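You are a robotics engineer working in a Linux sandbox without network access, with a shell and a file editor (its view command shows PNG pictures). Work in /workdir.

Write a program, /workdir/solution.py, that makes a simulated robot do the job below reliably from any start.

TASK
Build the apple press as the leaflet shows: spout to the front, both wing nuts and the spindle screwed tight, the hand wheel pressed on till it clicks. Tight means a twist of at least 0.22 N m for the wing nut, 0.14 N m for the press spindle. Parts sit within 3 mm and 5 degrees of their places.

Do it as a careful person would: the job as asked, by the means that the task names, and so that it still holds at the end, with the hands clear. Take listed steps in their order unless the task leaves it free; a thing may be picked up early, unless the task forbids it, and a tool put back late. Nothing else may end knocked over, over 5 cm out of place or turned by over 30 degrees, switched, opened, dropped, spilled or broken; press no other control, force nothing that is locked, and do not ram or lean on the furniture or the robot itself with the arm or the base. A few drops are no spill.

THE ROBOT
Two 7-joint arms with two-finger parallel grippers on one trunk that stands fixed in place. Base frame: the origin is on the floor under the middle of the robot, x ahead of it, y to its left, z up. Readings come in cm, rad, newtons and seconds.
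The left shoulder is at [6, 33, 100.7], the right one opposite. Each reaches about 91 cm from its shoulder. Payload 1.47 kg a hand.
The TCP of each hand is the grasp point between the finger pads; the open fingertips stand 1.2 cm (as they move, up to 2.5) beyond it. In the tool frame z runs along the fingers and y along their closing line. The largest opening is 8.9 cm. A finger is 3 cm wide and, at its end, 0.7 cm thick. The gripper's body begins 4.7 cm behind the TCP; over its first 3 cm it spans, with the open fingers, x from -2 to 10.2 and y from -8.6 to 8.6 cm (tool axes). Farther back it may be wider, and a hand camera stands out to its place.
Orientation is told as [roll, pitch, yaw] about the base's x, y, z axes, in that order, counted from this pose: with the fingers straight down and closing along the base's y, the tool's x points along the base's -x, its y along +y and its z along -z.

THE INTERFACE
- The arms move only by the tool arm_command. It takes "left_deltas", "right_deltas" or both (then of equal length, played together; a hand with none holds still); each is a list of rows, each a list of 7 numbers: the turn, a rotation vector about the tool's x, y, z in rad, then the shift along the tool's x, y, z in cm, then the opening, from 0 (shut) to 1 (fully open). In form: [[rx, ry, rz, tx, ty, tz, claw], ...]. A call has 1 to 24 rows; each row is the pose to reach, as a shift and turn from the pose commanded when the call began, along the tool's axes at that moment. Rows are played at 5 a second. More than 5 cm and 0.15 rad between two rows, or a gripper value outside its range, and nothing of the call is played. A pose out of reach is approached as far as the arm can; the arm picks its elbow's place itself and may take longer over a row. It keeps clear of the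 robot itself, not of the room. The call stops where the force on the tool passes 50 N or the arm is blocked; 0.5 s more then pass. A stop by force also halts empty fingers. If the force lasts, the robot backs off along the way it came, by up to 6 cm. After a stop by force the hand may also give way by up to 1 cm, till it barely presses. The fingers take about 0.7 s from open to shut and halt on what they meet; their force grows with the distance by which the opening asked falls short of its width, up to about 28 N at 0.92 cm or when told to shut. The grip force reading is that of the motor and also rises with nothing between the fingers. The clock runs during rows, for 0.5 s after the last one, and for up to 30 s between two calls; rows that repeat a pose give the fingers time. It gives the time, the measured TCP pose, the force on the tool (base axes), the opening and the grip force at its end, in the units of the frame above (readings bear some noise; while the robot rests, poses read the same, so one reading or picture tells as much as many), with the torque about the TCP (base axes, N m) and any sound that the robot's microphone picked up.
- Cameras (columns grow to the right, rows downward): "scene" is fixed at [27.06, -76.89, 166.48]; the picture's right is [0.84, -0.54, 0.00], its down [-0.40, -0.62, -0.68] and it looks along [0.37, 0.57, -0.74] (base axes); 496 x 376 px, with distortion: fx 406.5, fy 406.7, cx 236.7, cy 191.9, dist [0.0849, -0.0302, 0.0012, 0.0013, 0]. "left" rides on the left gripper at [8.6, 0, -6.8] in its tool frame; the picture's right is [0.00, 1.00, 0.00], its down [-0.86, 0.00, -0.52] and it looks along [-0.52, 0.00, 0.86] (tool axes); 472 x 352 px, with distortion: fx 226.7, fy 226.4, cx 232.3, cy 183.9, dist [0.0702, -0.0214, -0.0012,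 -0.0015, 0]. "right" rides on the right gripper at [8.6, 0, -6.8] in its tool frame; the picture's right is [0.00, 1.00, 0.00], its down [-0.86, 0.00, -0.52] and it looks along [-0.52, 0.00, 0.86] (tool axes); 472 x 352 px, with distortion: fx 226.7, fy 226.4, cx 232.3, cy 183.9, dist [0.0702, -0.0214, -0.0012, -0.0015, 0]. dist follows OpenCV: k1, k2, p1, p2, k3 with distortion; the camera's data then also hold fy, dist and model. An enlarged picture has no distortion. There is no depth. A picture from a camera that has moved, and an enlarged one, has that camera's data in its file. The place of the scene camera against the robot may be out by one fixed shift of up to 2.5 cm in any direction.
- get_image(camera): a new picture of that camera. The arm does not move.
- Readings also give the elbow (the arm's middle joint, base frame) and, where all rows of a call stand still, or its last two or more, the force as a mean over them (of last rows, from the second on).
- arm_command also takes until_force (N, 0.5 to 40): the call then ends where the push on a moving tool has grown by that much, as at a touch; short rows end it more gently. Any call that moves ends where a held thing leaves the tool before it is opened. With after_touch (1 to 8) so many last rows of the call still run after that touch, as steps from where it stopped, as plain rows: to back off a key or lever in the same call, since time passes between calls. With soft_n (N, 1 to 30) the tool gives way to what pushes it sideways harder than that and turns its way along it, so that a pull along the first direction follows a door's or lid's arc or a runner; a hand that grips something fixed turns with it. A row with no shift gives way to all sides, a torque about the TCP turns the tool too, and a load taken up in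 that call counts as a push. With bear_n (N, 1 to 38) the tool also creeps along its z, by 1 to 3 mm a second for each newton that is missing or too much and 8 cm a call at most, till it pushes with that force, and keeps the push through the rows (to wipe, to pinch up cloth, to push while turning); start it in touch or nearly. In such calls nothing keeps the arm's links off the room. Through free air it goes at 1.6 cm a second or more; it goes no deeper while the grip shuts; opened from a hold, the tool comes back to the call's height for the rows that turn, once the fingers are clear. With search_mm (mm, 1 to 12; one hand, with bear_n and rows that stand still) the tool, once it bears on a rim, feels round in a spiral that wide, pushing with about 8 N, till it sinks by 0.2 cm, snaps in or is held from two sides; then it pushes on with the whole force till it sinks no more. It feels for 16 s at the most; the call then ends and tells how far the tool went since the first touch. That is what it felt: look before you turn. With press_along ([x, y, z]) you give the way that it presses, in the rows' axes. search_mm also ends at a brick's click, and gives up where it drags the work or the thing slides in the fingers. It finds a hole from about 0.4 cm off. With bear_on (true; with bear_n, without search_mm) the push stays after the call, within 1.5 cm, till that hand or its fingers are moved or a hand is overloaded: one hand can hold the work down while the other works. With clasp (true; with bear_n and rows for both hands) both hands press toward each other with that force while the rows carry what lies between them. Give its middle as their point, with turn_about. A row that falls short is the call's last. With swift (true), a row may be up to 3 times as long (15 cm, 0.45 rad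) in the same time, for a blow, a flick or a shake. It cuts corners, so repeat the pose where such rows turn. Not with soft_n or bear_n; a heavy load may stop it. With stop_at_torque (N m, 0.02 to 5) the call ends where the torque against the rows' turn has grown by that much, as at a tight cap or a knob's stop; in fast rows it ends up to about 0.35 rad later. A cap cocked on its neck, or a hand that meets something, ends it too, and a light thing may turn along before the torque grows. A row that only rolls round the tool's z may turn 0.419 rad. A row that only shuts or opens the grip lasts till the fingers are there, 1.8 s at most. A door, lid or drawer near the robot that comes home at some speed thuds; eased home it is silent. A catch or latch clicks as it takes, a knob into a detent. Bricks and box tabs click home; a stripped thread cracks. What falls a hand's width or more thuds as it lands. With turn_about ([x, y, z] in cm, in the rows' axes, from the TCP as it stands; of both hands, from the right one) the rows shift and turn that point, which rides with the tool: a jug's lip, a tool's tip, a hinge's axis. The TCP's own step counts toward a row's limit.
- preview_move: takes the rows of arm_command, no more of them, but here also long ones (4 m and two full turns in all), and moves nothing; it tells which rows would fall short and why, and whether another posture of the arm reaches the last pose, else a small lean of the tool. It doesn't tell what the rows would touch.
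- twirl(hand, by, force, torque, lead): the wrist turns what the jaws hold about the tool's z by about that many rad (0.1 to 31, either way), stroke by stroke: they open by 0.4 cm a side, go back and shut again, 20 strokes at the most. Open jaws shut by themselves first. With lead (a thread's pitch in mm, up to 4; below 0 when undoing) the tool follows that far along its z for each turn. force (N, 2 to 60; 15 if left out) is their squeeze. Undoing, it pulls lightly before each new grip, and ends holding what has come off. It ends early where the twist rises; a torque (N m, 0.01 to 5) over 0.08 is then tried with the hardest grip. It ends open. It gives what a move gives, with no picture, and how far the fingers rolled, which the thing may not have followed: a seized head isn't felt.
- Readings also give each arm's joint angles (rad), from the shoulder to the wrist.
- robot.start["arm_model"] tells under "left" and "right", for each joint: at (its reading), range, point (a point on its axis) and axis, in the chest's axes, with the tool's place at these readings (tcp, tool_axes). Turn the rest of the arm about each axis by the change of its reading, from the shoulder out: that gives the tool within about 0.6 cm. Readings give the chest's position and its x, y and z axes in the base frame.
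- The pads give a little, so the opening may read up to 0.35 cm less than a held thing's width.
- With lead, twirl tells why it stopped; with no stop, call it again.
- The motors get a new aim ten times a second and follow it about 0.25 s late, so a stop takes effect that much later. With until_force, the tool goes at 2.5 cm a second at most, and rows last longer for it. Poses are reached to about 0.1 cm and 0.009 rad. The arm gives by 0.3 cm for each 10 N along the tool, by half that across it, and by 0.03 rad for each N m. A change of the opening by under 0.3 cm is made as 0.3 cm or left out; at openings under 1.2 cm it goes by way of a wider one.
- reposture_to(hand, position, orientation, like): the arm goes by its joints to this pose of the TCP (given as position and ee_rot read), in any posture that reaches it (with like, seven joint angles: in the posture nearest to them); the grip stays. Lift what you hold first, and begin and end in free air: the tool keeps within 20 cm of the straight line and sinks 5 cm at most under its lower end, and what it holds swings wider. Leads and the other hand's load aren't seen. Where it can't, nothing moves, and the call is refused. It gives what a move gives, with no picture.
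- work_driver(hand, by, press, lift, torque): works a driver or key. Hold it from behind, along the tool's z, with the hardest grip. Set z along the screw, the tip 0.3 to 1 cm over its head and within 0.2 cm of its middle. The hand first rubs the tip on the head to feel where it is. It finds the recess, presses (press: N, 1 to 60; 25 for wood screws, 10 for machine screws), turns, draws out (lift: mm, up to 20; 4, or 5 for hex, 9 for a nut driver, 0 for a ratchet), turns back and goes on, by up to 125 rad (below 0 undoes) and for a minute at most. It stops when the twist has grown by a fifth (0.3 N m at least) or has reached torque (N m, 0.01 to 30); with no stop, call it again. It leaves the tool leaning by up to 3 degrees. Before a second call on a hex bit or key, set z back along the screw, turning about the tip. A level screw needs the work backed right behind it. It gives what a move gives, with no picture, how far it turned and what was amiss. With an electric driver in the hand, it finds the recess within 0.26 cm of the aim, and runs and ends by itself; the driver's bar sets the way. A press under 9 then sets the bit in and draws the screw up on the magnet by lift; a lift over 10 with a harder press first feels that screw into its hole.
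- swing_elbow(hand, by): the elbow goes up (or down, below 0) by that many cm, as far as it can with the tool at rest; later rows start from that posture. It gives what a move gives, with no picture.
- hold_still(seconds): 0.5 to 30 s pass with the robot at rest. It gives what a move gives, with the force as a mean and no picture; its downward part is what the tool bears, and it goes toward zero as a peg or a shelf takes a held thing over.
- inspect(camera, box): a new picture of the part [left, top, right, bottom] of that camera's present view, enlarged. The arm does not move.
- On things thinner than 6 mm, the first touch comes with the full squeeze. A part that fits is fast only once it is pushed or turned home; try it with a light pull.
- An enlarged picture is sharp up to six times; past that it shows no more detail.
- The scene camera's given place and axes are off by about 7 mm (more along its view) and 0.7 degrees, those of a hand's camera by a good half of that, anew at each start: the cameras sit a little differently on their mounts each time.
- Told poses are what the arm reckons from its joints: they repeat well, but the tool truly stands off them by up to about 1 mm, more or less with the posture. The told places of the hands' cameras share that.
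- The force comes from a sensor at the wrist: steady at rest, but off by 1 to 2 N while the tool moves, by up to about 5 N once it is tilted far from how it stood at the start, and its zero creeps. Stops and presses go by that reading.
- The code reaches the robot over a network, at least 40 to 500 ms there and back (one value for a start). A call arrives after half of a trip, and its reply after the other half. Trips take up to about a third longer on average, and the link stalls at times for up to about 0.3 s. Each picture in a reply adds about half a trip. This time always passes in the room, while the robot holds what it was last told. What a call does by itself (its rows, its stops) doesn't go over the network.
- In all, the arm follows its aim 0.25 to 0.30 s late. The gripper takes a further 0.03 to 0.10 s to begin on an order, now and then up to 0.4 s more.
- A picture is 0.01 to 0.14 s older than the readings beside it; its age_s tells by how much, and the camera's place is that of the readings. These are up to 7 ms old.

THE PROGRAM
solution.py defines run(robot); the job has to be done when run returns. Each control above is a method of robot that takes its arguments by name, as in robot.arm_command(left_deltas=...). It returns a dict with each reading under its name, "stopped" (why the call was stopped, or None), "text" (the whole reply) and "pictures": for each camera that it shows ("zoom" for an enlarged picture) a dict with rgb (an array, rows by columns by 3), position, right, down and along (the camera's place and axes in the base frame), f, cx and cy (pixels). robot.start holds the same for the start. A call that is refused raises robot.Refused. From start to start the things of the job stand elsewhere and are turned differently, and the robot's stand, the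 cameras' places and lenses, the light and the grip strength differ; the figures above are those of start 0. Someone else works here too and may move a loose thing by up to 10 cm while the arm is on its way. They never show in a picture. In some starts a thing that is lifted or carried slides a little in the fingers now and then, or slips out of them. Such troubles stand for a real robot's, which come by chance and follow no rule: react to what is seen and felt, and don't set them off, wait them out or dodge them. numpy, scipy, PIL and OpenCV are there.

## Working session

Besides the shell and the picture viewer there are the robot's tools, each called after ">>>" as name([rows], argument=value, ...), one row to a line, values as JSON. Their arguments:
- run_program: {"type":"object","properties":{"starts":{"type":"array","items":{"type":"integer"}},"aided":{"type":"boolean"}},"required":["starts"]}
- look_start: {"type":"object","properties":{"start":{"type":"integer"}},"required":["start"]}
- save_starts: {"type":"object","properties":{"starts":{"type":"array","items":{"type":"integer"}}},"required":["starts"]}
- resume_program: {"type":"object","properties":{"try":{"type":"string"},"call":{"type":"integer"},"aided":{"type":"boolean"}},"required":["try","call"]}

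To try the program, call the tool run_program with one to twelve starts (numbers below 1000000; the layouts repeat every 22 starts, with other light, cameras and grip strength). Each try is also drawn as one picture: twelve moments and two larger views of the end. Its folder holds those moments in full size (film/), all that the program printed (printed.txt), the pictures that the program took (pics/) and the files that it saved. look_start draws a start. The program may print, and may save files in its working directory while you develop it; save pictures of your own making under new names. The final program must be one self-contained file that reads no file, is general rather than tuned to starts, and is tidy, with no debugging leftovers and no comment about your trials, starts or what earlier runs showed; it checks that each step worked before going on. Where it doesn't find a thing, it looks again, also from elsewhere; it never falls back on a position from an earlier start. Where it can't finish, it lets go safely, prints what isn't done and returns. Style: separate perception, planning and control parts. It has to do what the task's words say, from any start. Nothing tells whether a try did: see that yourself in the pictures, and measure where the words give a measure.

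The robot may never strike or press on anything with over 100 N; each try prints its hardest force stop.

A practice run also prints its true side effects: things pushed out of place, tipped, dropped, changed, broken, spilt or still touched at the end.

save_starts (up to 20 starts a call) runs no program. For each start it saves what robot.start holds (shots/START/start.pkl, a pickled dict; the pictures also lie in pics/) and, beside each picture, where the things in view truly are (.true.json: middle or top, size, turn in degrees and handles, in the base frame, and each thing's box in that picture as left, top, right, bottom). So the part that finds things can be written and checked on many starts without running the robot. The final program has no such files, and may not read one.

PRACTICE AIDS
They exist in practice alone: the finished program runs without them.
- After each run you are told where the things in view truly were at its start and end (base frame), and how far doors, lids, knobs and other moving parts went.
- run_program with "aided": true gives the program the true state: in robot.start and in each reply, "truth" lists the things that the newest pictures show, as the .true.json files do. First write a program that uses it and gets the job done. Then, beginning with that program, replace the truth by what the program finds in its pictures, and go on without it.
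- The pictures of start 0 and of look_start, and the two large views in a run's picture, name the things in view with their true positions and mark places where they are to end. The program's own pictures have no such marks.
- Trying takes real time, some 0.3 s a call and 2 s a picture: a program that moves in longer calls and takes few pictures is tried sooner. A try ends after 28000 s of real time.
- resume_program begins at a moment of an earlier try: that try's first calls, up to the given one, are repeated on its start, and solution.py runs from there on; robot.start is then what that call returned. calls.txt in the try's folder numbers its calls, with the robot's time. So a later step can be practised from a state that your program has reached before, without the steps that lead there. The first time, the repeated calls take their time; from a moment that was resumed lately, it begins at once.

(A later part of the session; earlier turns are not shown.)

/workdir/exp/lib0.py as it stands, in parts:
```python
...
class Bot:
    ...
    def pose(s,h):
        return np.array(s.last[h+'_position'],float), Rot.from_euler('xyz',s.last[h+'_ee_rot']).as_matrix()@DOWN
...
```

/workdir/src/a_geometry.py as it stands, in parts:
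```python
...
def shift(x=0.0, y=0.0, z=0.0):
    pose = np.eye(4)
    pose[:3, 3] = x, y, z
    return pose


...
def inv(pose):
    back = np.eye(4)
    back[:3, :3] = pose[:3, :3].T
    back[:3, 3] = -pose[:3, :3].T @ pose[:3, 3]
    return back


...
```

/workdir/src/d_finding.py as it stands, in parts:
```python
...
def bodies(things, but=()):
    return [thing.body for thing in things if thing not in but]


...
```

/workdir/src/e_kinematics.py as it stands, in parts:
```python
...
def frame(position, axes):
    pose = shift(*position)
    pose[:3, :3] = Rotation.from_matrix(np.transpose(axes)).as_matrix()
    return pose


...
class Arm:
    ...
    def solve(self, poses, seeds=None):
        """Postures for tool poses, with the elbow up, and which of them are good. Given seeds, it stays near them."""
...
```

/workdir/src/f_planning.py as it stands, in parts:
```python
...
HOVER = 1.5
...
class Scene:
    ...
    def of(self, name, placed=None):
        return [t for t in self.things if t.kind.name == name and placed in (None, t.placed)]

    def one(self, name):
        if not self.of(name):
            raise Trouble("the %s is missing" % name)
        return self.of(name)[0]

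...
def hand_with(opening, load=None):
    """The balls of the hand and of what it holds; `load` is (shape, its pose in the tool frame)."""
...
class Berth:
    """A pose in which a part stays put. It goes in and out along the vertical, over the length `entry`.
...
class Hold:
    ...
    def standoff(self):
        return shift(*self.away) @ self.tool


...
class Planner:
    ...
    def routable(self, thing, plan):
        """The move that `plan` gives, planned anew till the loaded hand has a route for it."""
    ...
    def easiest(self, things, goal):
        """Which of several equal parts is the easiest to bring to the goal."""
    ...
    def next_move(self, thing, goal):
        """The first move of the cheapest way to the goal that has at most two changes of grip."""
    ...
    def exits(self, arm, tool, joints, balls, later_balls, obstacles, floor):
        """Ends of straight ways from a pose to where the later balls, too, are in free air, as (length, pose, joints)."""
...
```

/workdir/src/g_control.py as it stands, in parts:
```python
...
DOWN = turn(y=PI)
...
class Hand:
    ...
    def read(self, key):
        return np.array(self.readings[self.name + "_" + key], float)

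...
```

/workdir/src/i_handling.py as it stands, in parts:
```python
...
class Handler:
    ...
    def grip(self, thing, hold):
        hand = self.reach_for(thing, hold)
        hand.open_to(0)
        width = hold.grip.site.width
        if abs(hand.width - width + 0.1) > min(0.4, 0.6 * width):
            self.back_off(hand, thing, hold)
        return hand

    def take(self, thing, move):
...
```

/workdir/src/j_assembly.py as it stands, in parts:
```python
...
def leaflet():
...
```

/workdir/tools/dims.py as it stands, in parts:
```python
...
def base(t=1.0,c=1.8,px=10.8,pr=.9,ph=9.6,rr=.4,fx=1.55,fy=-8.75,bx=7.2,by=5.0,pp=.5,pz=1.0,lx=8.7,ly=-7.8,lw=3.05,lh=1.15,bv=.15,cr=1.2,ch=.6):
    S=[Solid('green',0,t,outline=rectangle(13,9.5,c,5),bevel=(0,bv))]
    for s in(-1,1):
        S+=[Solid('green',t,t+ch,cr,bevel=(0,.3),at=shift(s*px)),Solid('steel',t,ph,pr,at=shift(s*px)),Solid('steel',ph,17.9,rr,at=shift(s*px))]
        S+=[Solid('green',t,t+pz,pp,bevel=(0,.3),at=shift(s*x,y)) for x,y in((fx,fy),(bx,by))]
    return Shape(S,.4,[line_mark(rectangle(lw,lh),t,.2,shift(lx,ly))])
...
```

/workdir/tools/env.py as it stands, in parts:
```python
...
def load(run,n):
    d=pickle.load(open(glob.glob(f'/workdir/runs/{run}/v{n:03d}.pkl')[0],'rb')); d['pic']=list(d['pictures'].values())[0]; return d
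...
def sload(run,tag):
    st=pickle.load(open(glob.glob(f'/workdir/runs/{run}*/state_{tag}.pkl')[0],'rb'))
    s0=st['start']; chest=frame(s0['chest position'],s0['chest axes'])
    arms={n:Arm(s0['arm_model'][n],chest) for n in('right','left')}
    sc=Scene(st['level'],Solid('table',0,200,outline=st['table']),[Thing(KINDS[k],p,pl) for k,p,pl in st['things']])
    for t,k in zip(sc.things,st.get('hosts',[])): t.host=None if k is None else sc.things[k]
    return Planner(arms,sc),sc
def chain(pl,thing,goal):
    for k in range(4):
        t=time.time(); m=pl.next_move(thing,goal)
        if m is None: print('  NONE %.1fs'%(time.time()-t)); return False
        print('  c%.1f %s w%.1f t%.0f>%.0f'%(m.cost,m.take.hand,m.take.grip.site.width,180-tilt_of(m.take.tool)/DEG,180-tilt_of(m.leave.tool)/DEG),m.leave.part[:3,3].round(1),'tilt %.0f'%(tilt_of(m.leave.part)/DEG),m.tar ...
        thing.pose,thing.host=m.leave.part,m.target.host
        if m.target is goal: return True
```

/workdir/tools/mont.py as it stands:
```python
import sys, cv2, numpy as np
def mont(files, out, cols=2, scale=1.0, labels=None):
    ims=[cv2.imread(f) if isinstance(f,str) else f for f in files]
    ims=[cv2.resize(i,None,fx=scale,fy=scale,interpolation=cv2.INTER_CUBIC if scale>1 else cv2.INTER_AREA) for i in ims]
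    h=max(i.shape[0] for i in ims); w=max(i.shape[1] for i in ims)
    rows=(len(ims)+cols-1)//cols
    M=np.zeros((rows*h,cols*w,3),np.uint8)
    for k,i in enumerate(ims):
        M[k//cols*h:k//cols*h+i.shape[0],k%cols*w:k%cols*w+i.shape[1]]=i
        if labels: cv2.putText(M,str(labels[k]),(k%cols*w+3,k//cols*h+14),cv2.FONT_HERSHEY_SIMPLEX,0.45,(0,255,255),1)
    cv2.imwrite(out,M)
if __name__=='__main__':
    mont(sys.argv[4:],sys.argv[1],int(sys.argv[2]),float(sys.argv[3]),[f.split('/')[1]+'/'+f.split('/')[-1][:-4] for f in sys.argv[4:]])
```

```bash
cd /workdir && W=200 ./lg 029_start1 480 520 | head -40; echo; W=200 ./lg 029_start2 570 620 | head -50; grep travel runs/029_start1/log.txt | tail -3;  grep travel runs/029_start2/log.txt | tail -3; cat tools/env.py
```

```text
[480] grasp beam sup 0.73 n126 tool-frame [-0.019 0.001 -0.001] [0. 0.09 -0.16] w 3.4 err [0.12 0.15 -0.03] yaw 0.3 
[485] grasp beam sup 0.69 n125 tool-frame [-0.011 0. -0.001] [0. 0.01 0.02] w 3.4 err [0.08 -0.02 -0.02] yaw 0.0 
[486] refit base sup 0.74 n213 [-0.127 0.018 0.004] [0. 0. -0.21] err [0.07 0.11 0.06] yaw -0.2 
[489] {'until_force': 5.0} -> stopped in row 9 (right hand): TOUCH
[489] lower beam proud 0.01 [-0.007 -0.055 0.014] [0.03 0.18 0.23] [0.8 -1. -4.4] [0.15 0.08 -0.01] err [0.07 -0.05 0.03] yaw -0.0 
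[492] refit beam sup 0.80 n249 [0.011 0.008 0.] [0. -0. 0.16] err [0.08 0.02 0.01] yaw -0.1 
[492] fit_part misfit [0.011 0.008 0.] [0. -0. 0.16]
[492] SNAPSHOT cross_beam
[492] ===== first wing nut cpu 124
[492] routable nut c0.2 right w4.5 t0>0 [57.14 -35.39 73.96] y113.1 t0.0 -> [65.45 -5.54 90.66] y92.8 t0.0 base
[495] refit nut sup 0.84 n287 [-0.048 -0.019 0.] [-0. -0. 0.89] 
[500] grasp nut sup 0.91 n277 tool-frame [-0.045 0.003 -0.002] [-0.01 -0.02 -0.05] w 4.56 

[573] refit nut sup 0.80 n289 [-0.018 0.021 0.] [-0. 0. 0.91] 
[578] grasp nut sup 0.87 n278 tool-frame [-0.016 0.002 0.] [-0.01 -0. 0.12] w 4.56 
[582] grasp nut sup 0.93 n278 tool-frame [-0.009 0.002 0.] [-0.01 -0. -0.08] w 4.56 
[583] refit base sup 0.76 n260 [0.051 0.027 -0.01] [0. 0. 0.06] err [-0.03 -0.02 0.06] yaw -0.2 
[585] {'until_force': 5.0} -> stopped in row 18 (right hand): TOUCH
[585] lower nut proud 0.07 [0.021 -0.023 0.069] [-0.05 0.17 -0.22] [0. 0.2 0.3] [-0.09 -0.04 -0.01] 
[588] refit nut sup 0.88 n279 [-0.007 -0.023 0.] [0. -0. -0.28] 
[588] fit_part misfit [-0.007 -0.023 -0.] [0. -0. -0.28]
[590] refit nut sup 0.88 n281 [0.002 -0.001 -0.] [0. -0. -0.21] 
[593] twirl {'hand': 'right', 'by': 12.566370614359172, 'lead': 1.25, 'torque': 0.32} -> fingers rolled: 12.566 | strokes: 6
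[594] refit nut sup 0.89 n276 [0.075 0.009 -0.005] [0. 0. 0.13] 
[596] twirl {'hand': 'right', 'by': 12.566370614359172, 'lead': 1.25, 'torque': 0.32} -> fingers rolled: 12.566 | strokes: 6
[597] refit nut sup 0.91 n270 [-0.004 0.007 -0.131] [0. 0. 0.35] 
[599] twirl {'hand': 'right', 'by': 12.566370614359172, 'lead': 1.25, 'torque': 0.32} -> fingers rolled: 12.566 | strokes: 6
[600] refit nut sup 0.83 n262 [0.004 -0.011 -0.092] [0. 0. 0.07] 
[602] twirl {'hand': 'right', 'by': 12.566370614359172, 'lead': 1.25, 'torque': 0.32} -> fingers rolled: 0.349 | strokes: 2 | stopped: the twist at the wrist rose to the torque asked for
[603] refit nut sup 0.79 n272 [-0.007 -0.019 0.008] [0. 0. 6.9] 
[605] SNAPSHOT second_wing_nut
[605] ===== spindle cpu 152
[605] routable spindle c8.9 right w1.0 t21>60 [58.77 -43.18 74.57] y56.7 t81.0 -> [64.08 -10.24 86.61] y101.5 t0.0 beam
[605] ===== spindle cpu 159
[605] routable spindle c8.9 right w1.0 t21>60 [58.77 -43.18 74.57] y56.7 t81.0 -> [64.08 -10.24 86.61] y101.5 t0.0 beam
[605] ===== spindle cpu 165
[605] routable spindle c8.9 right w1.0 t21>60 [58.77 -43.18 74.57] y56.7 t81.0 -> [64.08 -10.24 86.61] y101.5 t0.0 beam
[605] ===== spindle cpu 172
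[605] routable spindle c8.9 right w1.0 t21>60 [58.77 -43.18 74.57] y56.7 t81.0 -> [64.08 -10.24 86.61] y101.5 t0.0 beam
[605] ===== spindle cpu 179
[605] routable spindle c8.9 right w1.0 t21>60 [58.77 -43.18 74.57] y56.7 t81.0 -> [64.08 -10.24 86.61] y101.5 t0.0 beam
[605] ===== spindle cpu 187
[605] routable spindle c8.9 right w1.0 t21>60 [58.77 -43.18 74.57] y56.7 t81.0 -> [64.08 -10.24 86.61] y101.5 t0.0 beam
[605] END SystemExit() ['run:2641', 'go_on:2461', 'attempt:2446', 'work_on:2621']
[484] travel right [ 66.1 -16.2  96.1] calls 4 miss [-0.017 -0.097 -0.033] [-0.03  0.17  0.1 ] dq 0.29
[494] travel right [ 57.1 -35.4  82. ] calls 2 miss [ 0.005 -0.019 -0.025] [-0.11  0.26  0.09] dq 0.05
[500] TROUBLE Trouble('no free route for the right hand') ['travel:1912', '_travel:2566', '_travel:1916', 'route:1617']
[605] TROUBLE Trouble('no free route for the right hand') ['travel:1912', '_travel:2566', '_travel:1916', 'route:1617']
[605] TROUBLE Trouble('no free route for the right hand') ['travel:1912', '_travel:2566', '_travel:1916', 'route:1617']
[605] TROUBLE Trouble('no free route for the right hand') ['travel:1912', '_travel:2566', '_travel:1916', 'route:1617']
import os,sys,glob,json,pickle,time; os.environ['OMP_NUM_THREADS']='1'; os.environ['OPENBLAS_NUM_THREADS']='1'
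sys.path.insert(0,'/workdir/tools')
for _f in sorted(glob.glob('/workdir/src/[a-z]_*.py')): exec(compile(open(_f).read(),_f,'exec'))
cv2.setNumThreads(1); np.set_printoptions(suppress=True,linewidth=200,precision=3)
from mont import mont
def load(run,n):
    d=pickle.load(open(glob.glob(f'/workdir/runs/{run}/v{n:03d}.pkl')[0],'rb')); d['pic']=list(d['pictures'].values())[0]; return d
def toolpose(d):
    h=d['hand']; T=shift(*d[h+'_position']); T[:3,:3]=Rotation.from_euler('xyz',d[h+'_ee_rot']).as_matrix()@np.diag([-1,1,-1]); return T
def truth(s):
    T={}
    for c in('scene','left','right'):
        for t in json.load(open(f'/workdir/shots/{s}/pics/000_{c}.true.json'))['things']: T[(t['name'],tuple(t['centre']))]=t
    out=[]
    for t in T.values():
        n=t['name'].split()[-1]; P=shift(*t['centre'][:2],t['foot_top_z'][0])@turn(z=t['yaw']*DEG)
        out.append((n,P@shift(0,1.6) if n=='pan' else P))
    return out
def draw(v,items,sc=1.0,col=(0,255,0)):
    im=cv2.resize(np.clip(v.rgb[:,:,::-1],0,255).astype('u1'),None,fx=sc,fy=sc,interpolation=cv2.INTER_CUBIC)
    for sh,po in items:
        P,_=v.contour(sh,po,[o for o in items if o[1] is not po])
        for x,y in (v.project(P)+.5)*sc-.5: cv2.circle(im,(int(round(x*16)),int(round(y*16))),9,col,-1,cv2.LINE_AA,4)
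    return im
def vload(run,n):
    d=pickle.load(open(glob.glob(f'/workdir/runs/{run}*/v{n:04d}.pkl')[0],'rb'))
    v=View(d,d['tool']@d['mount'],[(finger_screen(round(d['width'],1)),d['tool'])],1.0,d['distance']); v.d=d
    v.rgb=v.rgb*np.float32(d['balance']); v.things=[Thing(KINDS[k],p,pl) for k,p,pl in d['things']]; return v
def bgr(v,gamma=1.0): return (255*(np.clip(v.rgb[:,:,::-1],0,255)/255)**gamma).astype('u1')
def sload(run,tag):
    st=pickle.load(open(glob.glob(f'/workdir/runs/{run}*/state_{tag}.pkl')[0],'rb'))
    s0=st['start']; chest=frame(s0['chest position'],s0['chest axes'])
    arms={n:Arm(s0['arm_model'][n],chest) for n in('right','left')}
    sc=Scene(st['level'],Solid('table',0,200,outline=st['table']),[Thing(KINDS[k],p,pl) for k,p,pl in st['things']])
    for t,k in zip(sc.things,st.get('hosts',[])): t.host=None if k is None else sc.things[k]
    return Planner(arms,sc),sc
def chain(pl,thing,goal):
    for k in range(4):
        t=time.time(); m=pl.next_move(thing,goal)
        if m is None: print('  NONE %.1fs'%(time.time()-t)); return False
        print('  c%.1f %s w%.1f t%.0f>%.0f'%(m.cost,m.take.hand,m.take.grip.site.width,180-tilt_of(m.take.tool)/DEG,180-tilt_of(m.leave.tool)/DEG),m.leave.part[:3,3].round(1),'tilt %.0f'%(tilt_of(m.leave.part)/DEG),m.target is goal,'%.1fs'%(time.time()-t))
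        thing.pose,thing.host=m.leave.part,m.target.host
        if m.target is goal: return True
```

```bash
cd /workdir && ./fl 029_start1 492 502; ./fl 029_start2 596 606; python3 - <<'P'
exec(open('tools/env.py').read())
pl,sc=sload('029_start2','second_wing_nut')
st=pickle.load(open('runs/029_start2/state_second_wing_nut.pkl','rb'))
r=st['readings']
for h in('left','right'): print(h,r[h+'_position'],r[h+'_ee_rot'],r[h+'_joint angles'],r[h+'_grip_width'])
for t in sc.things: print(t.kind.name,t.pose[:3,3].round(1),end='; ')
P
```

```text
[493] t1341.3 r n18 [0.007 0.001 1.218 -18.77 -9.775 -0.779 0.777] -> [57.18 -35.47 95.95] [0.0 -0.005 -2.737] w6.88 F[0.4 -0.5 -0.2] T[0.06 0.09 0.02] g0.2
[494] t1345.7 r n17 [0. -0. -0. 0. -0.006 14. 0.777] -> [57.15 -35.41 81.97] [0.0 -0.005 -2.737] w6.88 F[0.5 -0.5 0.0] T[0.07 0.07 0.02] g0.0
[496] t1348.0 r n3 [-0. -0. -0.015 -0.052 -0.001 -0. 0.777] -> [57.15 -35.41 81.98] [0.0 -0.005 -2.723] w6.88 F[0.3 -0.5 0.0] T[0.06 0.06 0.02] g0.0
[497] t1352.3 r n17 [0. 0. 0. 0. -0. 5. 0.777] -> [57.06 -35.44 76.96] [0.0 -0.005 -2.723] w6.88 F[0.3 -0.7 -0.1] T[0.1 0.06 0.02] g0.0
[498] t1354.3 r n3 [0. 0. 0. 0. 0. 0. 0.] -> [57.07 -35.42 76.99] [0.0 -0.005 -2.723] w4.56 F[0.4 -0.5 0.0] T[0.07 0.07 0.03] g27.9
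[499] t1356.2 r n5 [0. 0. 0. 0. 0. -1.5 0. ] -> [57.05 -35.43 78.44] [0.0 -0.005 -2.723] w4.56 F[0.5 -0.6 -0.3] T[0.06 0.08 0.02] g27.9
[596] t1665.8 r twir -> [66.27 -20.77 93.93] [0.0 0.011 -2.962] w6.76 F[-0.7 0.3 -0.6] T[-0.05 -0.08 -0.02] g0.1
[598] t1667.3 r n3 [0. -0.011 -0.006 0.062 0.006 0.131 0.761] -> [66.36 -20.7 93.78] [-0.004 -0.002 -2.953] w6.76 F[-0.6 0.4 -0.3] T[-0.06 -0.07 -0.02] g0.0
[599] t1718.8 r twir -> [66.23 -20.79 93.61] [0.002 -0.002 -2.955] w6.73 F[-0.7 0.5 -0.3] T[-0.08 -0.09 -0.01] g0.0
[601] t1720.3 r n3 [0.002 0.002 -0.001 0.109 0.005 0.092 0.758] -> [66.34 -20.8 93.5] [0.002 -0.002 -2.955] w6.73 F[-1.0 0.4 -0.3] T[-0.06 -0.13 -0.01] g0.0
[602] t1733.0 r twir -> [66.34 -20.8 93.51] [0.0 0.0 2.904] w6.73 F[-0.3 0.5 0.0] T[-0.07 -0.02 -0.01] g0.1
[604] t1734.5 r n3 [0. 0. 0. 0. 0. 0. 0.777] -> [66.34 -20.8 93.52] [0.0 0.0 2.904] w6.99 F[-0.3 0.4 0.1] T[-0.06 -0.03 -0.01] g0.1
[605] t1737.1 r n10 [0. 0. 0. 0. 0. -5. 0.777] -> [66.34 -20.8 98.54] [0.0 0.0 2.904] w6.99 F[-0.8 0.6 -0.4] T[-0.08 -0.1 -0.02] g0.0
left [40.0, 49.54, 112.02] [0.0, 0.438, 3.14] [-0.564, -0.635, -0.014, 2.304, 0.251, 1.114, -0.648] 6.95
right [66.34, -20.8, 98.54] [0.0, 0.0, 2.904] [0.194, 0.508, 0.009, 1.3, -0.005, 1.333, 0.44] 6.99
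base [ 64.1 -10.2  74. ]; pan [ 64.2 -10.1  75.3]; disc [ 64.3 -10.1  75.7]; hoop [ 64.3 -10.1  82.4]; wheel [ 64.4 -57.6  74. ]; plate [ 64.2 -10.2  78.9]; rack [56.8 21.8 74. ]; stave [ 68.4 -12.8  76.3]; stave [ 59.5 -11.1  76.3]; stave [63.3 -5.4 76.3]; stave [69.  -9.2 76.3]; stave [66.9 -6.  76.3]; stave [ 65.3 -14.9  76.3]; stave [ 61.6 -14.2  76.3]; stave [60.2 -7.4 76.3]; holder [ 64. -42.  74.]; spacer [61.9  0.4 83.5]; spacer [ 66.3 -20.8  83.5]; spindle [ 58.8 -43.2  74.6]; nut [62.   0.4 90. ]; nut [ 66.3 -20.8  90. ]; beam [ 64.1 -10.2  87.5]; 
```

```bash
cd /workdir && cat > /tmp/r1.py <<'P'
exec(open('tools/env.py').read())
pl,sc=sload('029_start2','second_wing_nut')
st=pickle.load(open('runs/029_start2/state_second_wing_nut.pkl','rb'))
r=st['readings']
arm=pl.arms['right']; q=np.array(r['right_joint angles'])
pose=frame(r['right_position'], Rotation.from_euler("xyz", r['right_ee_rot']).as_matrix().T) @ DOWN
thing=sc.one('spindle'); step=[s for s in leaflet() if s.part=='spindle'][0]
host=sc.one('beam'); goal=Berth(host.pose@shift(z=step.travel)@step.place,step.entry,host)
m=pl.routable(thing,lambda: pl.next_move(thing,goal))
print(m.take.standoff.round(2),m.take.joints,m.take.away,m.take.opening, m.leave.joints)
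g=m.take.standoff; gq=arm.solve(g,m.take.joints)[0][0]
b0=hand_with(6.99); b1=hand_with(m.take.opening); balls=np.vstack([b0,b1]); obs=bodies(sc.things)
for floor in (sc.level+8,sc.level):
    print([round(e[0],1) for e in pl.exits(arm,pose,q,b0,balls,obs,floor)],[round(e[0],1) for e in pl.exits(arm,g,gq,b1,balls,obs,floor)])
print(arm.chain(q[None])[0][0].round(2)); print(pose.round(2))
print(gq)
print('--- start1')
pl,sc=sload('029_start1','cross_beam')
arm=pl.arms['right']
step=[s for s in leaflet() if s.part=='nut'][0]; host=sc.one('base'); goal=Berth(host.pose@shift(z=step.travel)@step.place,step.entry,host)
thing=pl.easiest(sc.of('nut'),goal)
m=pl.routable(thing,lambda: pl.next_move(thing,goal))
print(m.take.joints,m.leave.joints, m.leave.tool.round(2))
balls=hand_with(4.56,(thing.kind.shape,inv(m.take.grip.tool))); obs=bodies(sc.things,[thing])
for hold,b in ((m.take,m.source),(m.leave,m.target)):
  for d in ((0,0,0),(0.1,0,0),(0.2,0,0),(0,0.2,0),(-.1,0,0),(0,0,.1)):
    p=shift(*d)@shift(z=b.entry+HOVER)@hold.tool; qq=arm.solve(p,hold.joints)[0][0]
    print(d,qq,[[round(e[0],1) for e in pl.exits(arm,p,qq,balls,balls,obs,floor)] for floor in (sc.level+8,sc.level)])
P
python3 /tmp/r1.py
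```

```text
[[  0.51   0.84  -0.2   64.82]
 [  0.78  -0.55  -0.3  -33.97]
 [ -0.36   0.    -0.93  81.86]
 [  0.     0.     0.     1.  ]] [ 0.108  0.775 -0.062  1.487 -0.276  1.121 -0.779] [0.984 1.498 4.668] 3.38 [-0.059  0.648  0.116  1.418  0.97   1.433 -2.06 ]
[0.0, np.float64(2.0), np.float64(2.8), np.float64(3.6), np.float64(4.0), np.float64(4.4), np.float64(4.8), np.float64(5.2), np.float64(5.6), np.float64(6.0), np.float64(6.4), np.float64(7.0), np.float64(7.2), np.float64(7.8), np.float64(8.0), np.float64(8.6), np.float64(9.4), np.float64(10.0), np.float64(10.2), np.float64(10.8), np.float64(11.0), np.float64(11.6), np.float64(12.4), np.float64(13.2), np.float64(14.0), np.float64(14.8), np.float64(16.4), np.float64(18.0), np.float64(18.8), np.float64(20.4), np.float64(22.0), np.float64(23.8), np.float64(25.4), np.float64(27.0)] []
[0.0, np.float64(2.0), np.float64(2.8), np.float64(3.6), np.float64(4.0), np.float64(4.4), np.float64(4.8), np.float64(5.2), np.float64(5.6), np.float64(6.0), np.float64(6.4), np.float64(7.0), np.float64(7.2), np.float64(7.8), np.float64(8.0), np.float64(8.6), np.float64(9.4), np.float64(10.0), np.float64(10.2), np.float64(10.8), np.float64(11.0), np.float64(11.6), np.float64(12.4), np.float64(13.2), np.float64(14.0), np.float64(14.8), np.float64(16.4), np.float64(18.0), np.float64(18.8), np.float64(20.4), np.float64(22.0), np.float64(23.8), np.float64(25.4), np.float64(27.0)] []
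[[  0.97  -0.23   0.    66.32]
 [ -0.23  -0.97  -0.   -20.76]
 [  0.     0.    -1.    98.56]
 [  0.     0.     0.     1.  ]]
[[  0.97  -0.24  -0.    66.34]
 [ -0.24  -0.97   0.   -20.8 ]
 [ -0.     0.    -1.    98.54]
 [  0.     0.     0.     1.  ]]
[ 0.128  0.742 -0.054  1.4   -0.264  1.243 -0.79 ]
--- start1
[-0.046  0.443 -0.001  2.074  0.001  0.625 -0.45 ] [ 0.432  0.696  0.     1.138 -0.     1.307  0.385] [[ 1.    0.05 -0.   65.45]
 [ 0.05 -1.   -0.   -5.54]
 [-0.    0.   -1.   93.69]
 [ 0.    0.    0.    1.  ]]
(0, 0, 0) [-0.046  0.41  -0.001  2.072  0.     0.66  -0.45 ] [[np.float64(10.0), np.float64(11.6), np.float64(13.2), np.float64(14.0), np.float64(15.6), np.float64(17.2), np.float64(18.0), np.float64(19.6), np.float64(21.2), np.float64(23.0), np.float64(24.6), np.float64(26.2)], [np.float64(7.0), np.float64(8.6), np.float64(10.0), np.float64(10.2), np.float64(11.6), np.float64(13.2), np.float64(14.0), np.float64(15.6), np.float64(17.2), np.float64(18.0), np.float64(19.6), np.float64(21.2), np.float64(23.0), np.float64(24.6), np.float64(26.2)]]
(0.1, 0, 0) [-0.046  0.413 -0.001  2.068  0.     0.662 -0.45 ] [[np.float64(10.0), np.float64(11.6), np.float64(13.2), np.float64(14.0), np.float64(15.6), np.float64(17.2), np.float64(18.0), np.float64(19.6), np.float64(21.2), np.float64(23.0), np.float64(24.6), np.float64(26.2)], [np.float64(7.0), np.float64(8.6), np.float64(10.0), np.float64(10.2), np.float64(11.6), np.float64(13.2), np.float64(14.0), np.float64(15.6), np.float64(17.2), np.float64(18.0), np.float64(19.6), np.float64(21.2), np.float64(23.0), np.float64(24.6), np.float64(26.2)]]
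(0.2, 0, 0) [-0.046  0.415 -0.001  2.063  0.     0.663 -0.45 ] [[np.float64(10.0), np.float64(11.6), np.float64(13.2), np.float64(14.0), np.float64(15.6), np.float64(17.2), np.float64(18.0), np.float64(19.6), np.float64(21.2), np.float64(23.0), np.float64(24.6), np.float64(26.2)], [np.float64(7.0), np.float64(8.6), np.float64(10.0), np.float64(10.2), np.float64(11.6), np.float64(13.2), np.float64(14.0), np.float64(15.6), np.float64(17.2), np.float64(18.0), np.float64(19.6), np.float64(21.2), np.float64(23.0), np.float64(24.6), np.float64(26.2)]]
(0, 0.2, 0) [-0.043  0.41  -0.     2.072  0.     0.66  -0.446] [[], []]
(-0.1, 0, 0) [-0.046  0.407 -0.001  2.076  0.001  0.658 -0.45 ] [[np.float64(10.0), np.float64(11.6), np.float64(13.2), np.float64(14.0), np.float64(15.6), np.float64(17.2), np.float64(18.0), np.float64(19.6), np.float64(21.2), np.float64(23.0), np.float64(24.6), np.float64(26.2)], [np.float64(7.0), np.float64(8.6), np.float64(10.0), np.float64(10.2), np.float64(11.6), np.float64(13.2), np.float64(14.0), np.float64(15.6), np.float64(17.2), np.float64(18.0), np.float64(19.6), np.float64(21.2), np.float64(23.0), np.float64(24.6), np.float64(26.2)]]
(0, 0, 0.1) [-0.046  0.408 -0.001  2.071  0.     0.662 -0.45 ] [[np.float64(10.0), np.float64(11.6), np.float64(13.2), np.float64(14.0), np.float64(15.6), np.float64(17.2), np.float64(18.0), np.float64(19.6), np.float64(21.2), np.float64(23.0), np.float64(24.6), np.float64(26.2)], [np.float64(7.0), np.float64(8.6), np.float64(10.0), np.float64(10.2), np.float64(11.6), np.float64(13.2), np.float64(14.0), np.float64(15.6), np.float64(17.2), np.float64(18.0), np.float64(19.6), np.float64(21.2), np.float64(23.0), np.float64(24.6), np.float64(26.2)]]
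(0, 0, 0) [ 0.432  0.696  0.     1.06  -0.     1.386  0.385] [[0.0, np.float64(2.0), np.float64(2.8), np.float64(3.6), np.float64(4.0), np.float64(4.4), np.float64(4.8), np.float64(5.2), np.float64(5.6), np.float64(6.0), np.float64(6.4), np.float64(7.0), np.float64(7.2), np.float64(7.8), np.float64(8.0), np.float64(8.6), np.float64(9.4), np.float64(10.2), np.float64(10.8), np.float64(11.0), np.float64(12.4), np.float64(14.0), np.float64(14.8), np.float64(16.4), np.float64(18.0), np.float64(18.8), np.float64(20.4), np.float64(22.0), np.float64(25.4), np.float64(27.0)], [0.0, np.float64(2.0), np.float64(2.8), np.float64(3.6), np.float64(4.0), np.float64(4.4), np.float64(4.8), np.float64(5.2), np.float64(5.6), np.float64(6.0), np.float64(6.4), np.float64(7.0), np.float64(7.2), np.float64(7.8), np.float64(8.0), np.float64(8.6), np.float64(9.4), np.float64(10.2), np.float64(10.8), np.float64(11.0), np.float64(12.4), np.float64(14.0), np.float64(14.8), np.float64(16.4), np.float64(18.0), np.float64(18.8), np.float64(20.4), np.float64(22.0), np.float64(25.4), np.float64(27.0)]]
(0.1, 0, 0) [ 0.432  0.701  0.     1.052 -0.     1.389  0.384] [[0.0, np.float64(2.0), np.float64(2.8), np.float64(3.6), np.float64(4.0), np.float64(4.4), np.float64(4.8), np.float64(5.2), np.float64(5.6), np.float64(6.0), np.float64(6.4), np.float64(7.0), np.float64(7.2), np.float64(7.8), np.float64(8.0), np.float64(8.6), np.float64(9.4), np.float64(10.2), np.float64(10.8), np.float64(11.0), np.float64(12.4), np.float64(14.0), np.float64(14.8), np.float64(16.4), np.float64(18.0), np.float64(18.8), np.float64(20.4), np.float64(22.0), np.float64(25.4), np.float64(27.0)], [0.0, np.float64(2.0), np.float64(2.8), np.float64(3.6), np.float64(4.0), np.float64(4.4), np.float64(4.8), np.float64(5.2), np.float64(5.6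), np.float64(6.0), np.float64(6.4), np.float64(7.0), np.float64(7.2), np.float64(7.8), np.float64(8.0), np.float64(8.6), np.float64(9.4), np.float64(10.2), np.float64(10.8), np.float64(11.0), np.float64(12.4), np.float64(14.0), np.float64(14.8), np.float64(16.4), np.float64(18.0), np.float64(18.8), np.float64(20.4), np.float64(22.0), np.float64(25.4), np.float64(27.0)]]
(0.2, 0, 0) [ 0.431  0.706  0.     1.043 -0.     1.392  0.383] [[0.0, np.float64(2.0), np.float64(2.8), np.float64(3.6), np.float64(4.0), np.float64(4.4), np.float64(4.8), np.float64(5.2), np.float64(5.6), np.float64(6.0), np.float64(6.4), np.float64(7.0), np.float64(7.2), np.float64(7.8), np.float64(8.0), np.float64(8.6), np.float64(9.4), np.float64(10.2), np.float64(10.8), np.float64(11.0), np.float64(12.4), np.float64(14.0), np.float64(14.8), np.float64(16.4), np.float64(18.0), np.float64(18.8), np.float64(20.4), np.float64(22.0), np.float64(25.4), np.float64(27.0)], [0.0, np.float64(2.0), np.float64(2.8), np.float64(3.6), np.float64(4.0), np.float64(4.4), np.float64(4.8), np.float64(5.2), np.float64(5.6), np.float64(6.0), np.float64(6.4), np.float64(7.0), np.float64(7.2), np.float64(7.8), np.float64(8.0), np.float64(8.6), np.float64(9.4), np.float64(10.2), np.float64(10.8), np.float64(11.0), np.float64(12.4), np.float64(14.0), np.float64(14.8), np.float64(16.4), np.float64(18.0), np.float64(18.8), np.float64(20.4), np.float64(22.0), np.float64(25.4), np.float64(27.0)]]
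(0, 0.2, 0) [ 0.435  0.701  0.001  1.052 -0.001  1.389  0.387] [[0.0, np.float64(2.0), np.float64(2.8), np.float64(3.6), np.float64(4.0), np.float64(4.4), np.float64(4.8), np.float64(5.2), np.float64(5.6), np.float64(6.0), np.float64(6.4), np.float64(7.0), np.float64(7.2), np.float64(7.8), np.float64(8.0), np.float64(8.6), np.float64(9.4), np.float64(10.2), np.float64(10.8), np.float64(11.0), np.float64(12.4), np.float64(14.0), np.float64(14.8), np.float64(16.4), np.float64(18.0), np.float64(18.8), np.float64(20.4), np.float64(22.0), np.float64(25.4), np.float64(27.0)], [0.0, np.float64(2.0), np.float64(2.8), np.float64(3.6), np.float64(4.0), np.float64(4.4), np.float64(4.8), np.float64(5.2), np.float64(5.6), np.float64(6.0), np.float64(6.4), np.float64(7.0), np.float64(7.2), np.float64(7.8), np.float64(8.0), np.float64(8.6), np.float64(9.4), np.float64(10.2), np.float64(10.8), np.float64(11.0), np.float64(12.4), np.float64(14.0), np.float64(14.8), np.float64(16.4), np.float64(18.0), np.float64(18.8), np.float64(20.4), np.float64(22.0), np.float64(25.4), np.float64(27.0)]]
(-0.1, 0, 0) [ 0.433  0.691  0.001  1.068 -0.     1.382  0.385] [[0.0, np.float64(2.0), np.float64(2.8), np.float64(3.6), np.float64(4.0), np.float64(4.4), np.float64(4.8), np.float64(5.2), np.float64(5.6), np.float64(6.0), np.float64(6.4), np.float64(7.0), np.float64(7.2), np.float64(7.8), np.float64(8.0), np.float64(8.6), np.float64(9.4), np.float64(10.2), np.float64(10.8), np.float64(11.0), np.float64(12.4), np.float64(14.0), np.float64(14.8), np.float64(16.4), np.float64(18.0), np.float64(18.8), np.float64(20.4), np.float64(22.0), np.float64(25.4), np.float64(27.0)], [0.0, np.float64(2.0), np.float64(2.8), np.float64(3.6), np.float64(4.0), np.float64(4.4), np.float64(4.8), np.float64(5.2), np.float64(5.6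), np.float64(6.0), np.float64(6.4), np.float64(7.0), np.float64(7.2), np.float64(7.8), np.float64(8.0), np.float64(8.6), np.float64(9.4), np.float64(10.2), np.float64(10.8), np.float64(11.0), np.float64(12.4), np.float64(14.0), np.float64(14.8), np.float64(16.4), np.float64(18.0), np.float64(18.8), np.float64(20.4), np.float64(22.0), np.float64(25.4), np.float64(27.0)]]
(0, 0, 0.1) [ 0.432  0.696  0.     1.057 -0.     1.389  0.385] [[0.0, np.float64(2.0), np.float64(2.8), np.float64(3.6), np.float64(4.0), np.float64(4.4), np.float64(4.8), np.float64(5.2), np.float64(5.6), np.float64(6.0), np.float64(6.4), np.float64(7.0), np.float64(7.2), np.float64(7.8), np.float64(8.0), np.float64(8.6), np.float64(9.4), np.float64(10.2), np.float64(10.8), np.float64(11.0), np.float64(12.4), np.float64(14.0), np.float64(14.8), np.float64(16.4), np.float64(18.0), np.float64(18.8), np.float64(20.4), np.float64(22.0), np.float64(25.4), np.float64(27.0)], [0.0, np.float64(2.0), np.float64(2.8), np.float64(3.6), np.float64(4.0), np.float64(4.4), np.float64(4.8), np.float64(5.2), np.float64(5.6), np.float64(6.0), np.float64(6.4), np.float64(7.0), np.float64(7.2), np.float64(7.8), np.float64(8.0), np.float64(8.6), np.float64(9.4), np.float64(10.2), np.float64(10.8), np.float64(11.0), np.float64(12.4), np.float64(14.0), np.float64(14.8), np.float64(16.4), np.float64(18.0), np.float64(18.8), np.float64(20.4), np.float64(22.0), np.float64(25.4), np.float64(27.0)]]
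```

```bash
cd /workdir && cat > tools/trace.py <<'P'
"""trace.py RUN: true offsets of pan/disc/hoop/plate/beam in the base's frame, whenever they change"""
import sys,glob,pickle,numpy as np
run=sys.argv[1]; last={}; base=None
for f in sorted(glob.glob(f'/workdir/runs/{run}*/v*.pkl')):
    T=pickle.load(open(f,'rb'))['truth'] or []
    for t in T:
        if t['name'].endswith('base'): base=t
    if not base: continue
    a=np.radians(base['yaw']); R=np.array([[np.cos(a),np.sin(a)],[-np.sin(a),np.cos(a)]])
    out=[]
    for t in T:
        n=t['name'].split()[-1]
        if n not in('pan','disc','hoop','plate','beam'): continue
        c=np.array(t['centre'][:2])
        if n=='pan': b=np.radians(t['yaw']); c=c+1.6*np.array([-np.sin(b),np.cos(b)])
        d=R@(c-base['centre'][:2]); per={'disc':45,'pan':360,'plate':1}.get(n,180); y=(t['yaw']-base['yaw']+per/2)%per-per/2
        if np.abs(d).max()>1.5 or t['centre'][2]>{'pan':77,'disc':78,'hoop':83.6,'plate':82.4,'beam':89.5}[n]: continue
        v=np.array([*d,y/10])
        if n not in last or np.abs(v-last[n]).max()>0.06: out.append('%s %.2f %.2f y%.1f'%(n,*d,y)); last[n]=v
    if out: print(f[-8:-4],'; '.join(out))
P
for s in 0 1 2 3; do echo == $s; python3 tools/trace.py 029_start$s; grep "=====" runs/029_start$s/log.txt | awk '{printf "%s %s%s; ", $1,$3,$4}'; echo; done; python3 -c "
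import pickle,glob
T=pickle.load(open(sorted(glob.glob('/workdir/runs/029_start1/v*.pkl'))[-1],'rb'))['truth']
print(T[0]); print(T[1])"; ls runs/029_start1 | grep -v "^[ov][0-9]"
```

```text
== 0
0214 pan -0.09 -0.12 y0.0
0238 disc -0.14 -0.17 y0.0
0259 pan -0.19 -0.10 y0.0; disc -0.24 -0.15 y0.0
0301 disc -0.14 -0.17 y0.0
0379 disc -0.24 -0.15 y0.0
0400 disc -0.22 -0.05 y0.0
0420 hoop -0.24 -0.15 y0.0
0443 plate -0.12 -0.07 y0.0
0520 beam -0.10 0.02 y0.0
[93] basewithin; [173] basewithin; [173] juicepan; [214] basketdisc; [238] stave1; [259] stave2; [282] stave3; [301] stave4; [320] stave5; [340] stave6; [359] stave7; [379] stave8; [400] baskethoop; [420] pressingplate; [443] firstspacer; [467] secondspacer; [485] crossbeam; [499] crossbeam; [520] firstwing; [557] secondwing; [611] spindlecpu; [644] handwheel; 
== 1
0167 pan 0.03 0.30 y0.0
0189 disc 0.02 0.40 y0.0
0239 disc -0.08 0.40 y0.0
0297 pan 0.04 0.40 y0.0
0405 hoop -0.08 0.40 y0.0
0428 hoop 0.00 0.00 y0.0; plate 0.01 0.10 y0.0
0492 beam -0.10 0.01 y0.0
[94] basewithin; [146] juicepan; [167] basketdisc; [189] stave1; [215] stave2; [239] stave3; [258] stave4; [277] stave5; [297] stave6; [318] stave7; [340] stave8; [365] baskethoop; [385] baskethoop; [405] pressingplate; [428] firstspacer; [451] secondspacer; [472] crossbeam; [492] firstwing; 
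== 2
0177 pan 0.00 0.17 y0.0
0200 disc 0.06 0.29 y0.0
0245 disc 0.04 0.20 y0.0
0264 disc -0.04 0.31 y0.0
0286 disc 0.06 0.29 y0.0
0417 hoop 0.06 0.29 y0.0
0440 plate -0.06 0.22 y0.0
0509 beam -0.10 0.02 y0.0
0542 hoop 0.08 0.39 y0.0
[93] basewithin; [105] basewithin; [153] juicepan; [177] basketdisc; [200] stave1; [221] stave2; [245] stave3; [264] stave4; [286] stave5; [311] stave6; [330] stave7; [357] stave8; [375] baskethoop; [417] pressingplate; [440] firstspacer; [463] secondspacer; [483] crossbeam; [509] firstwing; [550] secondwing; [605] spindlecpu; [605] spindlecpu; [605] spindlecpu; [605] spindlecpu; [605] spindlecpu; [605] spindlecpu; 
== 3
0188 pan 0.06 0.07 y0.0
0212 pan -0.04 0.09 y0.0; disc 0.03 0.20 y0.0
0276 disc 0.03 0.20 y-1.0
0296 disc 0.03 0.20 y0.0
0315 disc 0.03 0.20 y-1.0
0382 disc 0.02 0.10 y0.0
0423 hoop -0.17 0.23 y0.0
0444 hoop -0.08 0.11 y0.0; plate -0.02 -0.10 y0.0
0527 beam -0.02 -0.10 y-1.0
[92] basewithin; [154] juicepan; [171] juicepan; [188] basketdisc; [212] stave1; [233] stave2; [252] stave3; [276] stave4; [296] stave5; [315] stave6; [338] stave7; [361] stave8; [382] baskethoop; [423] pressingplate; [444] firstspacer; [468] secondspacer; [485] secondspacer; [504] crossbeam; [527] firstwing; [571] secondwing; [633] spindlecpu; [667] handwheel; 
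{'name': 'apple press base', 'centre': [65.9, -16.4, 82.9], 'size': [26.0, 19.0, 17.9], 'yaw': -87.0, 'tilt': 0, 'foot_top_z': [74.0, 91.9]}
{'name': 'juice pan', 'centre': [64.7, -16.5, 76.5], 'size': [16.0, 19.2, 2.4], 'yaw': -87.0, 'tilt': 0, 'foot_top_z': [75.3, 77.7]}
calls.txt
film
film.png
full.txt
log.txt
pics
printed.txt
solution.py
state_base_within_reach.pkl
state_basket_disc.pkl
state_basket_hoop.pkl
state_cross_beam.pkl
state_first_spacer.pkl
state_found.pkl
state_juice_pan.pkl
state_pressing_plate.pkl
state_second_spacer.pkl
state_stave_1.pkl
state_stave_2.pkl
state_stave_3.pkl
state_stave_4.pkl
state_stave_5.pkl
state_stave_6.pkl
state_stave_7.pkl
state_stave_8.pkl
```

```bash
cd /workdir && W=170 ./lg 029_start1 146 190 | grep -v SNAP; W=170 ./lg 029_start2 160 178 | grep -v SNAP;  ./fl 029_start1 158 167 | cut -c1-170
```

```text
[146] refit base sup 0.74 n401 [-0.129 0.007 0.] [0. 0. -0.82] err [0.08 0.07 0.01] yaw -0.3 
[146] ===== juice pan cpu 49
[146] routable pan c1.8 left w0.5 t8>8 [81.78 10.47 73.96] y-92.6 t0.0 -> [65.98 -16.33 75.25] y-87.3 t0.0 base
[150] refit pan sup 0.76 n538 [-0.285 -0.341 0.] [-0. 0. -0.3] err [0.1 0.01 -0.04] yaw 0.1 
[155] grasp pan sup 0.75 n284 tool-frame [-0.035 -0.006 0.011] [-0.08 0.05 -0.36] w 0.44 err [0.03 0.01 0.02] yaw -0.3 (true tilt 1)
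[161] grasp pan sup 0.74 n285 tool-frame [0.055 0.001 0.019] [-0.14 0.06 0.35] w 0.44 err [0.02 0.03 0.02] yaw 0.3 (true tilt 1)
[162] refit base sup 0.47 n112 [0.101 -0.091 0.003] [0. 0. -0.05] err [0.18 -0.02 0.02] yaw -0.3 
[164] {'until_force': 5.0} -> stopped in row 22 (left hand): TOUCH
[164] lower pan proud 0.01 [0.129 0.04 0.007] [-0.04 0.1 0.21] [-0.1 -0.2 -1.4] [0.02 0.13 0.01] err [0.01 0.04 -0.03] yaw -0.1 
[167] refit pan sup 0.76 n545 [0.205 0.032 0.] [0. 0. 0.34] err [0.09 0.03 -0.04] yaw 0.0 
[167] fit_part misfit [0.205 0.032 0.] [0. 0. 0.34]
[167] ===== basket disc cpu 52
[167] routable disc c1.3 right w3.2 t15>15 [81.22 -37.21 73.96] y0.6 t0.0 -> [66.28 -16.39 75.66] y3.0 t0.0 pan
[174] refit disc sup 0.92 n409 [-0.292 -0.05 0.] [-0. 0. -0.06] err [0.03 0.04 -0.04] yaw 0.5 
[179] grasp disc sup 0.94 n331 tool-frame [0.088 -0.004 -0.111] [0.06 0.46 -0.21] w 3.2 err [0.03 0.09 0.02] yaw -0.3 
[183] grasp disc sup 0.94 n331 tool-frame [-0. -0.002 0.] [0.01 0.02 0.01] w 3.2 err [0.04 0.11 0.06] yaw 0.2 (true tilt 1)
[184] refit pan sup 0.71 n345 [0.038 0.067 0.016] [-0. -0. -0.02] err [0.12 0.1 -0.03] yaw -0.0 
[186] {'until_force': 5.0} -> stopped in row 21 (right hand): TOUCH
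[186] lower disc proud 0.10 [0.032 0.024 0.095] [0.13 0.05 0.32] [0.6 0. 0.1] [-0.03 -0.01 0.03] err [0.06 0.1 0.07] yaw 0.3 
[189] refit disc sup 0.86 n415 [0.031 0.025 0.] [0. 0. 0.25] err [0.05 0.1 -0.03] yaw 0.2 
[189] fit_part misfit [0.031 0.025 -0.] [0. 0. 0.25]
[189] ===== stave 1 cpu 54
[189] routable stave c1.6 left w0.8 t30>30 [60.52 5.81 74.56] y-86.1 t0.0 -> [66.08 -11.4 76.27] y-176.8 t0.0 disc
[162] refit pan sup 0.88 n508 [0.025 -0.134 0.] [-0. -0. 0.1] err [-0.01 -0.19 0.02] yaw -0.6 
[167] grasp pan sup 0.66 n243 tool-frame [-0.041 -0.006 -0.008] [0.06 -0.06 -0.53] w 0.3 err [0. -0.09 0.15] yaw 0.1 (true tilt 1)
[171] grasp pan sup 0.68 n244 tool-frame [0.005 -0.002 -0.007] [0.05 -0.07 0.] w 0.3 err [-0.12 -0.11 0.22] yaw 0.0 (true tilt 1)
[172] refit base sup 0.55 n108 [0.093 -0.07 -0.] [0. 0. -0.09] err [0.07 -0.05 0.07] yaw -0.2 
[174] {'until_force': 5.0} -> stopped in row 21 (left hand): TOUCH
[174] lower pan proud 0.07 [-0.008 0.049 0.066] [0.02 -0.36 0.17] [0.8 -0.5 -1.8] [0.08 0.14 -0.02] err [-0.12 -0.14 0.07] yaw 0.0 
[177] refit pan sup 0.82 n520 [-0.03 0.018 0.] [-0. -0. 0.25] err [-0.13 -0.07 0.01] yaw 0.1 
[177] fit_part misfit [-0.03 0.018 0.] [-0. -0. 0.25]
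[177] ===== basket disc cpu 63
[177] routable disc c1.1 right w3.2 t8>8 [80.26 -32.54 74.02] y-178.3 t0.0 -> [64.14 -10.24 75.71] y-167.9 t0.0 pan
[158] t421.3 l n17 [0.359 0.008 -0.219 15.434 11.938 -20.204 0. ] -> [47.32 14.3 118.55] [-0.386 -0.082 0.951] w0.44 F[-0.3 -0.1 -2.6] T[0.11 0.14 0.03] g26.6
[159] t427.7 l n24 [-0.369 -0.024 0.128 16.871 -13.573 33.351 0. ] -> [59.24 -12.15 91.41] [-0.007 -0.133 0.827] w0.44 F[-0.3 0.1 -2.5] T[0.11 0.11 0.01] g26.4
[160] t431.1 l n12 [-0. 0. 0. -0. 0.004 10. 0. ] -> [60.15 -11.29 81.48] [-0.002 -0.133 0.825] w0.44 F[-0.2 0.0 -2.6] T[0.12 0.12 0.01] g26.7
[163] t434.8 l n6 [0.003 -0.001 -0.005 0.129 -0.127 1.088 0. ] -> [60.24 -11.36 80.45] [-0.003 -0.131 0.836] w0.44 F[-0.1 0.1 -2.3] T[0.11 0.13 0.01] g26.7
[164] t440.0 l n24 [-0. 0. -0. 0.287 0.008 2.181 0. ] -> [60.29 -11.32 78.72] [-0.003 -0.129 0.836] w0.44 F[-0.1 -0.2 -1.4] T[0.02 0.13 0.01] g26.4
[165] t442.7 l n3 [0. 0. 0. 0. 0. 0. 0.323] -> [60.33 -11.33 78.65] [-0.005 -0.131 0.836] w2.88 F[-0.2 0.2 0.1] T[-0.02 -0.02 0.0] g0.1
[166] t445.6 l n10 [0. 0. 0. 0.001 -0.019 -5. 0.323] -> [59.84 -11.82 83.59] [-0.003 -0.131 0.834] w2.88 F[-0.4 0.2 -0.1] T[-0.02 -0.06 0.01] g0.1
```

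```bash
cd /workdir && grep -H "left the tool" runs/*/log.txt | cut -c1-60; grep -H "slipped" runs/*/log.txt | cut -c1-90; grep -h "heard" runs/029*/log.txt | sed 's/.*heard/heard/' | sort | uniq -c; W=170 ./lg 029_start3 160 172; W=170 ./lg 029_start3 474 486;  W=170 ./lg 029_start1 378 386
```

```text
runs/019_start4/log.txt:[547] arm_command {} -> stopped in r
runs/019_start4/log.txt:[547] TROUBLE Trouble('the right han
runs/025_start0/log.txt:[588] arm_command {} -> stops so far
runs/025_start1/log.txt:[367] arm_command {} -> stopped in r
runs/025_start1/log.txt:[545] arm_command {} -> heard: thud 
runs/025_start3/log.txt:[669] arm_command {} -> stopped in r
runs/029_start1/log.txt:[378] arm_command {} -> stopped in r
runs/029_start3/log.txt:[164] arm_command {} -> stopped in r
runs/029_start3/log.txt:[478] arm_command {} -> stopped in r
runs/025_start1/log.txt:[367] TROUBLE Lost('the disc slipped') ['pass_through:1777', 'foll
runs/025_start3/log.txt:[669] TROUBLE Lost('the wheel slipped') ['pass_through:1777', 'fol
runs/029_start1/log.txt:[378] TROUBLE Lost('the hoop slipped') ['pass_through:1808', 'foll
runs/029_start3/log.txt:[164] TROUBLE Lost('the pan slipped') ['pass_through:1808', 'follo
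runs/029_start3/log.txt:[478] TROUBLE Lost('the spacer slipped') ['pass_through:1808', 'fo
      1 heard: snap | stopped in row 12 (right hand): TOUCH
      1 heard: snap | stopped in row 16 (right hand): TOUCH
[163] grasp pan sup 0.70 n240 tool-frame [0.017 -0.006 -0.004] [0.03 -0.13 0.14] w 0.32 err [-0.01 0.04 0.1] yaw 0.3 (true tilt 1)
[164] {} -> stopped in row 6 (left hand): the held thing left the tool; the commanded pose is now the measured one
[164] NOT ARRIVED left [71.39 23.23 83.83] y-124.9 t179.6 [-0.021 -0.071 8.81] [0.35 0.1 0.25] q0 [0.262 0.874 -0.168 1.283 0.155 1. -2.112] q [0.257 0.798 -0.166 1.262 0
[164] TROUBLE Lost('the pan slipped') ['pass_through:1808', 'follow:1798', 'rows:1792', 'call:1786']
[171] study pan True [77.17 19.18 74.] y-94.2 t0.0
[171] look_near pan True
[171] ===== juice pan cpu 53
[171] routable pan c1.0 left w0.5 t0>0 [77.17 19.18 74.] y-94.2 t0.0 -> [63.6 -8.55 75.29] y-81.4 t0.0 base
[477] grasp spacer sup 0.97 n133 tool-frame [-0.018 -0.001 -0.002] [0.01 0.07 -0.04] w 2.12 err [0.02 0.05 0.06] yaw -36.9 
[478] {} -> stopped in row 7 (right hand): the held thing left the tool; the commanded pose is now the measured one
[478] NOT ARRIVED right [52.63 -32.45 85.96] y0.3 t172.6 [-0.078 0.043 4.051] [-0.11 0.11 -0.21] q0 [0.091 0.328 -0.084 2.121 0.04 0.824 -0.023] q [0.094 0.218 -0.087 2.0
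[478] TROUBLE Lost('the spacer slipped') ['pass_through:1808', 'follow:1798', 'rows:1792', 'call:1786']
[485] study spacer True [52.43 -32.44 74.] y-0.0 t0.0
[485] look_near spacer True
[485] ===== second spacer cpu 131
[485] routable spacer c0.7 right w2.2 t8>8 [52.43 -32.44 74.] y-0.0 t0.0 -> [65.19 -19.11 83.51] y8.6 t0.0 base
[378] {} -> stopped in row 9 (right hand): the held thing left the tool; the commanded pose is now the measured one
[378] NOT ARRIVED right [77.3 -55.5 85.79] y-8.8 t164.8 [-0.091 -0.022 2.635] [0.03 0.18 0.16] q0 [-0.374 1.026 0.098 1.093 -0.054 0.768 -0.147] q [-0.374 0.925 0.101 1.0
[378] TROUBLE Lost('the hoop slipped') ['pass_through:1808', 'follow:1798', 'rows:1792', 'call:1786']
[385] study hoop True [84.3 -56.63 73.96] y80.8 t0.0
[385] look_near hoop True
[385] ===== basket hoop cpu 100
[385] routable hoop c2.1 right w1.6 t8>7 [84.3 -56.63 73.96] y80.8 t0.0 -> [66.34 -16.33 82.42] y93.0 t0.0 disc
```

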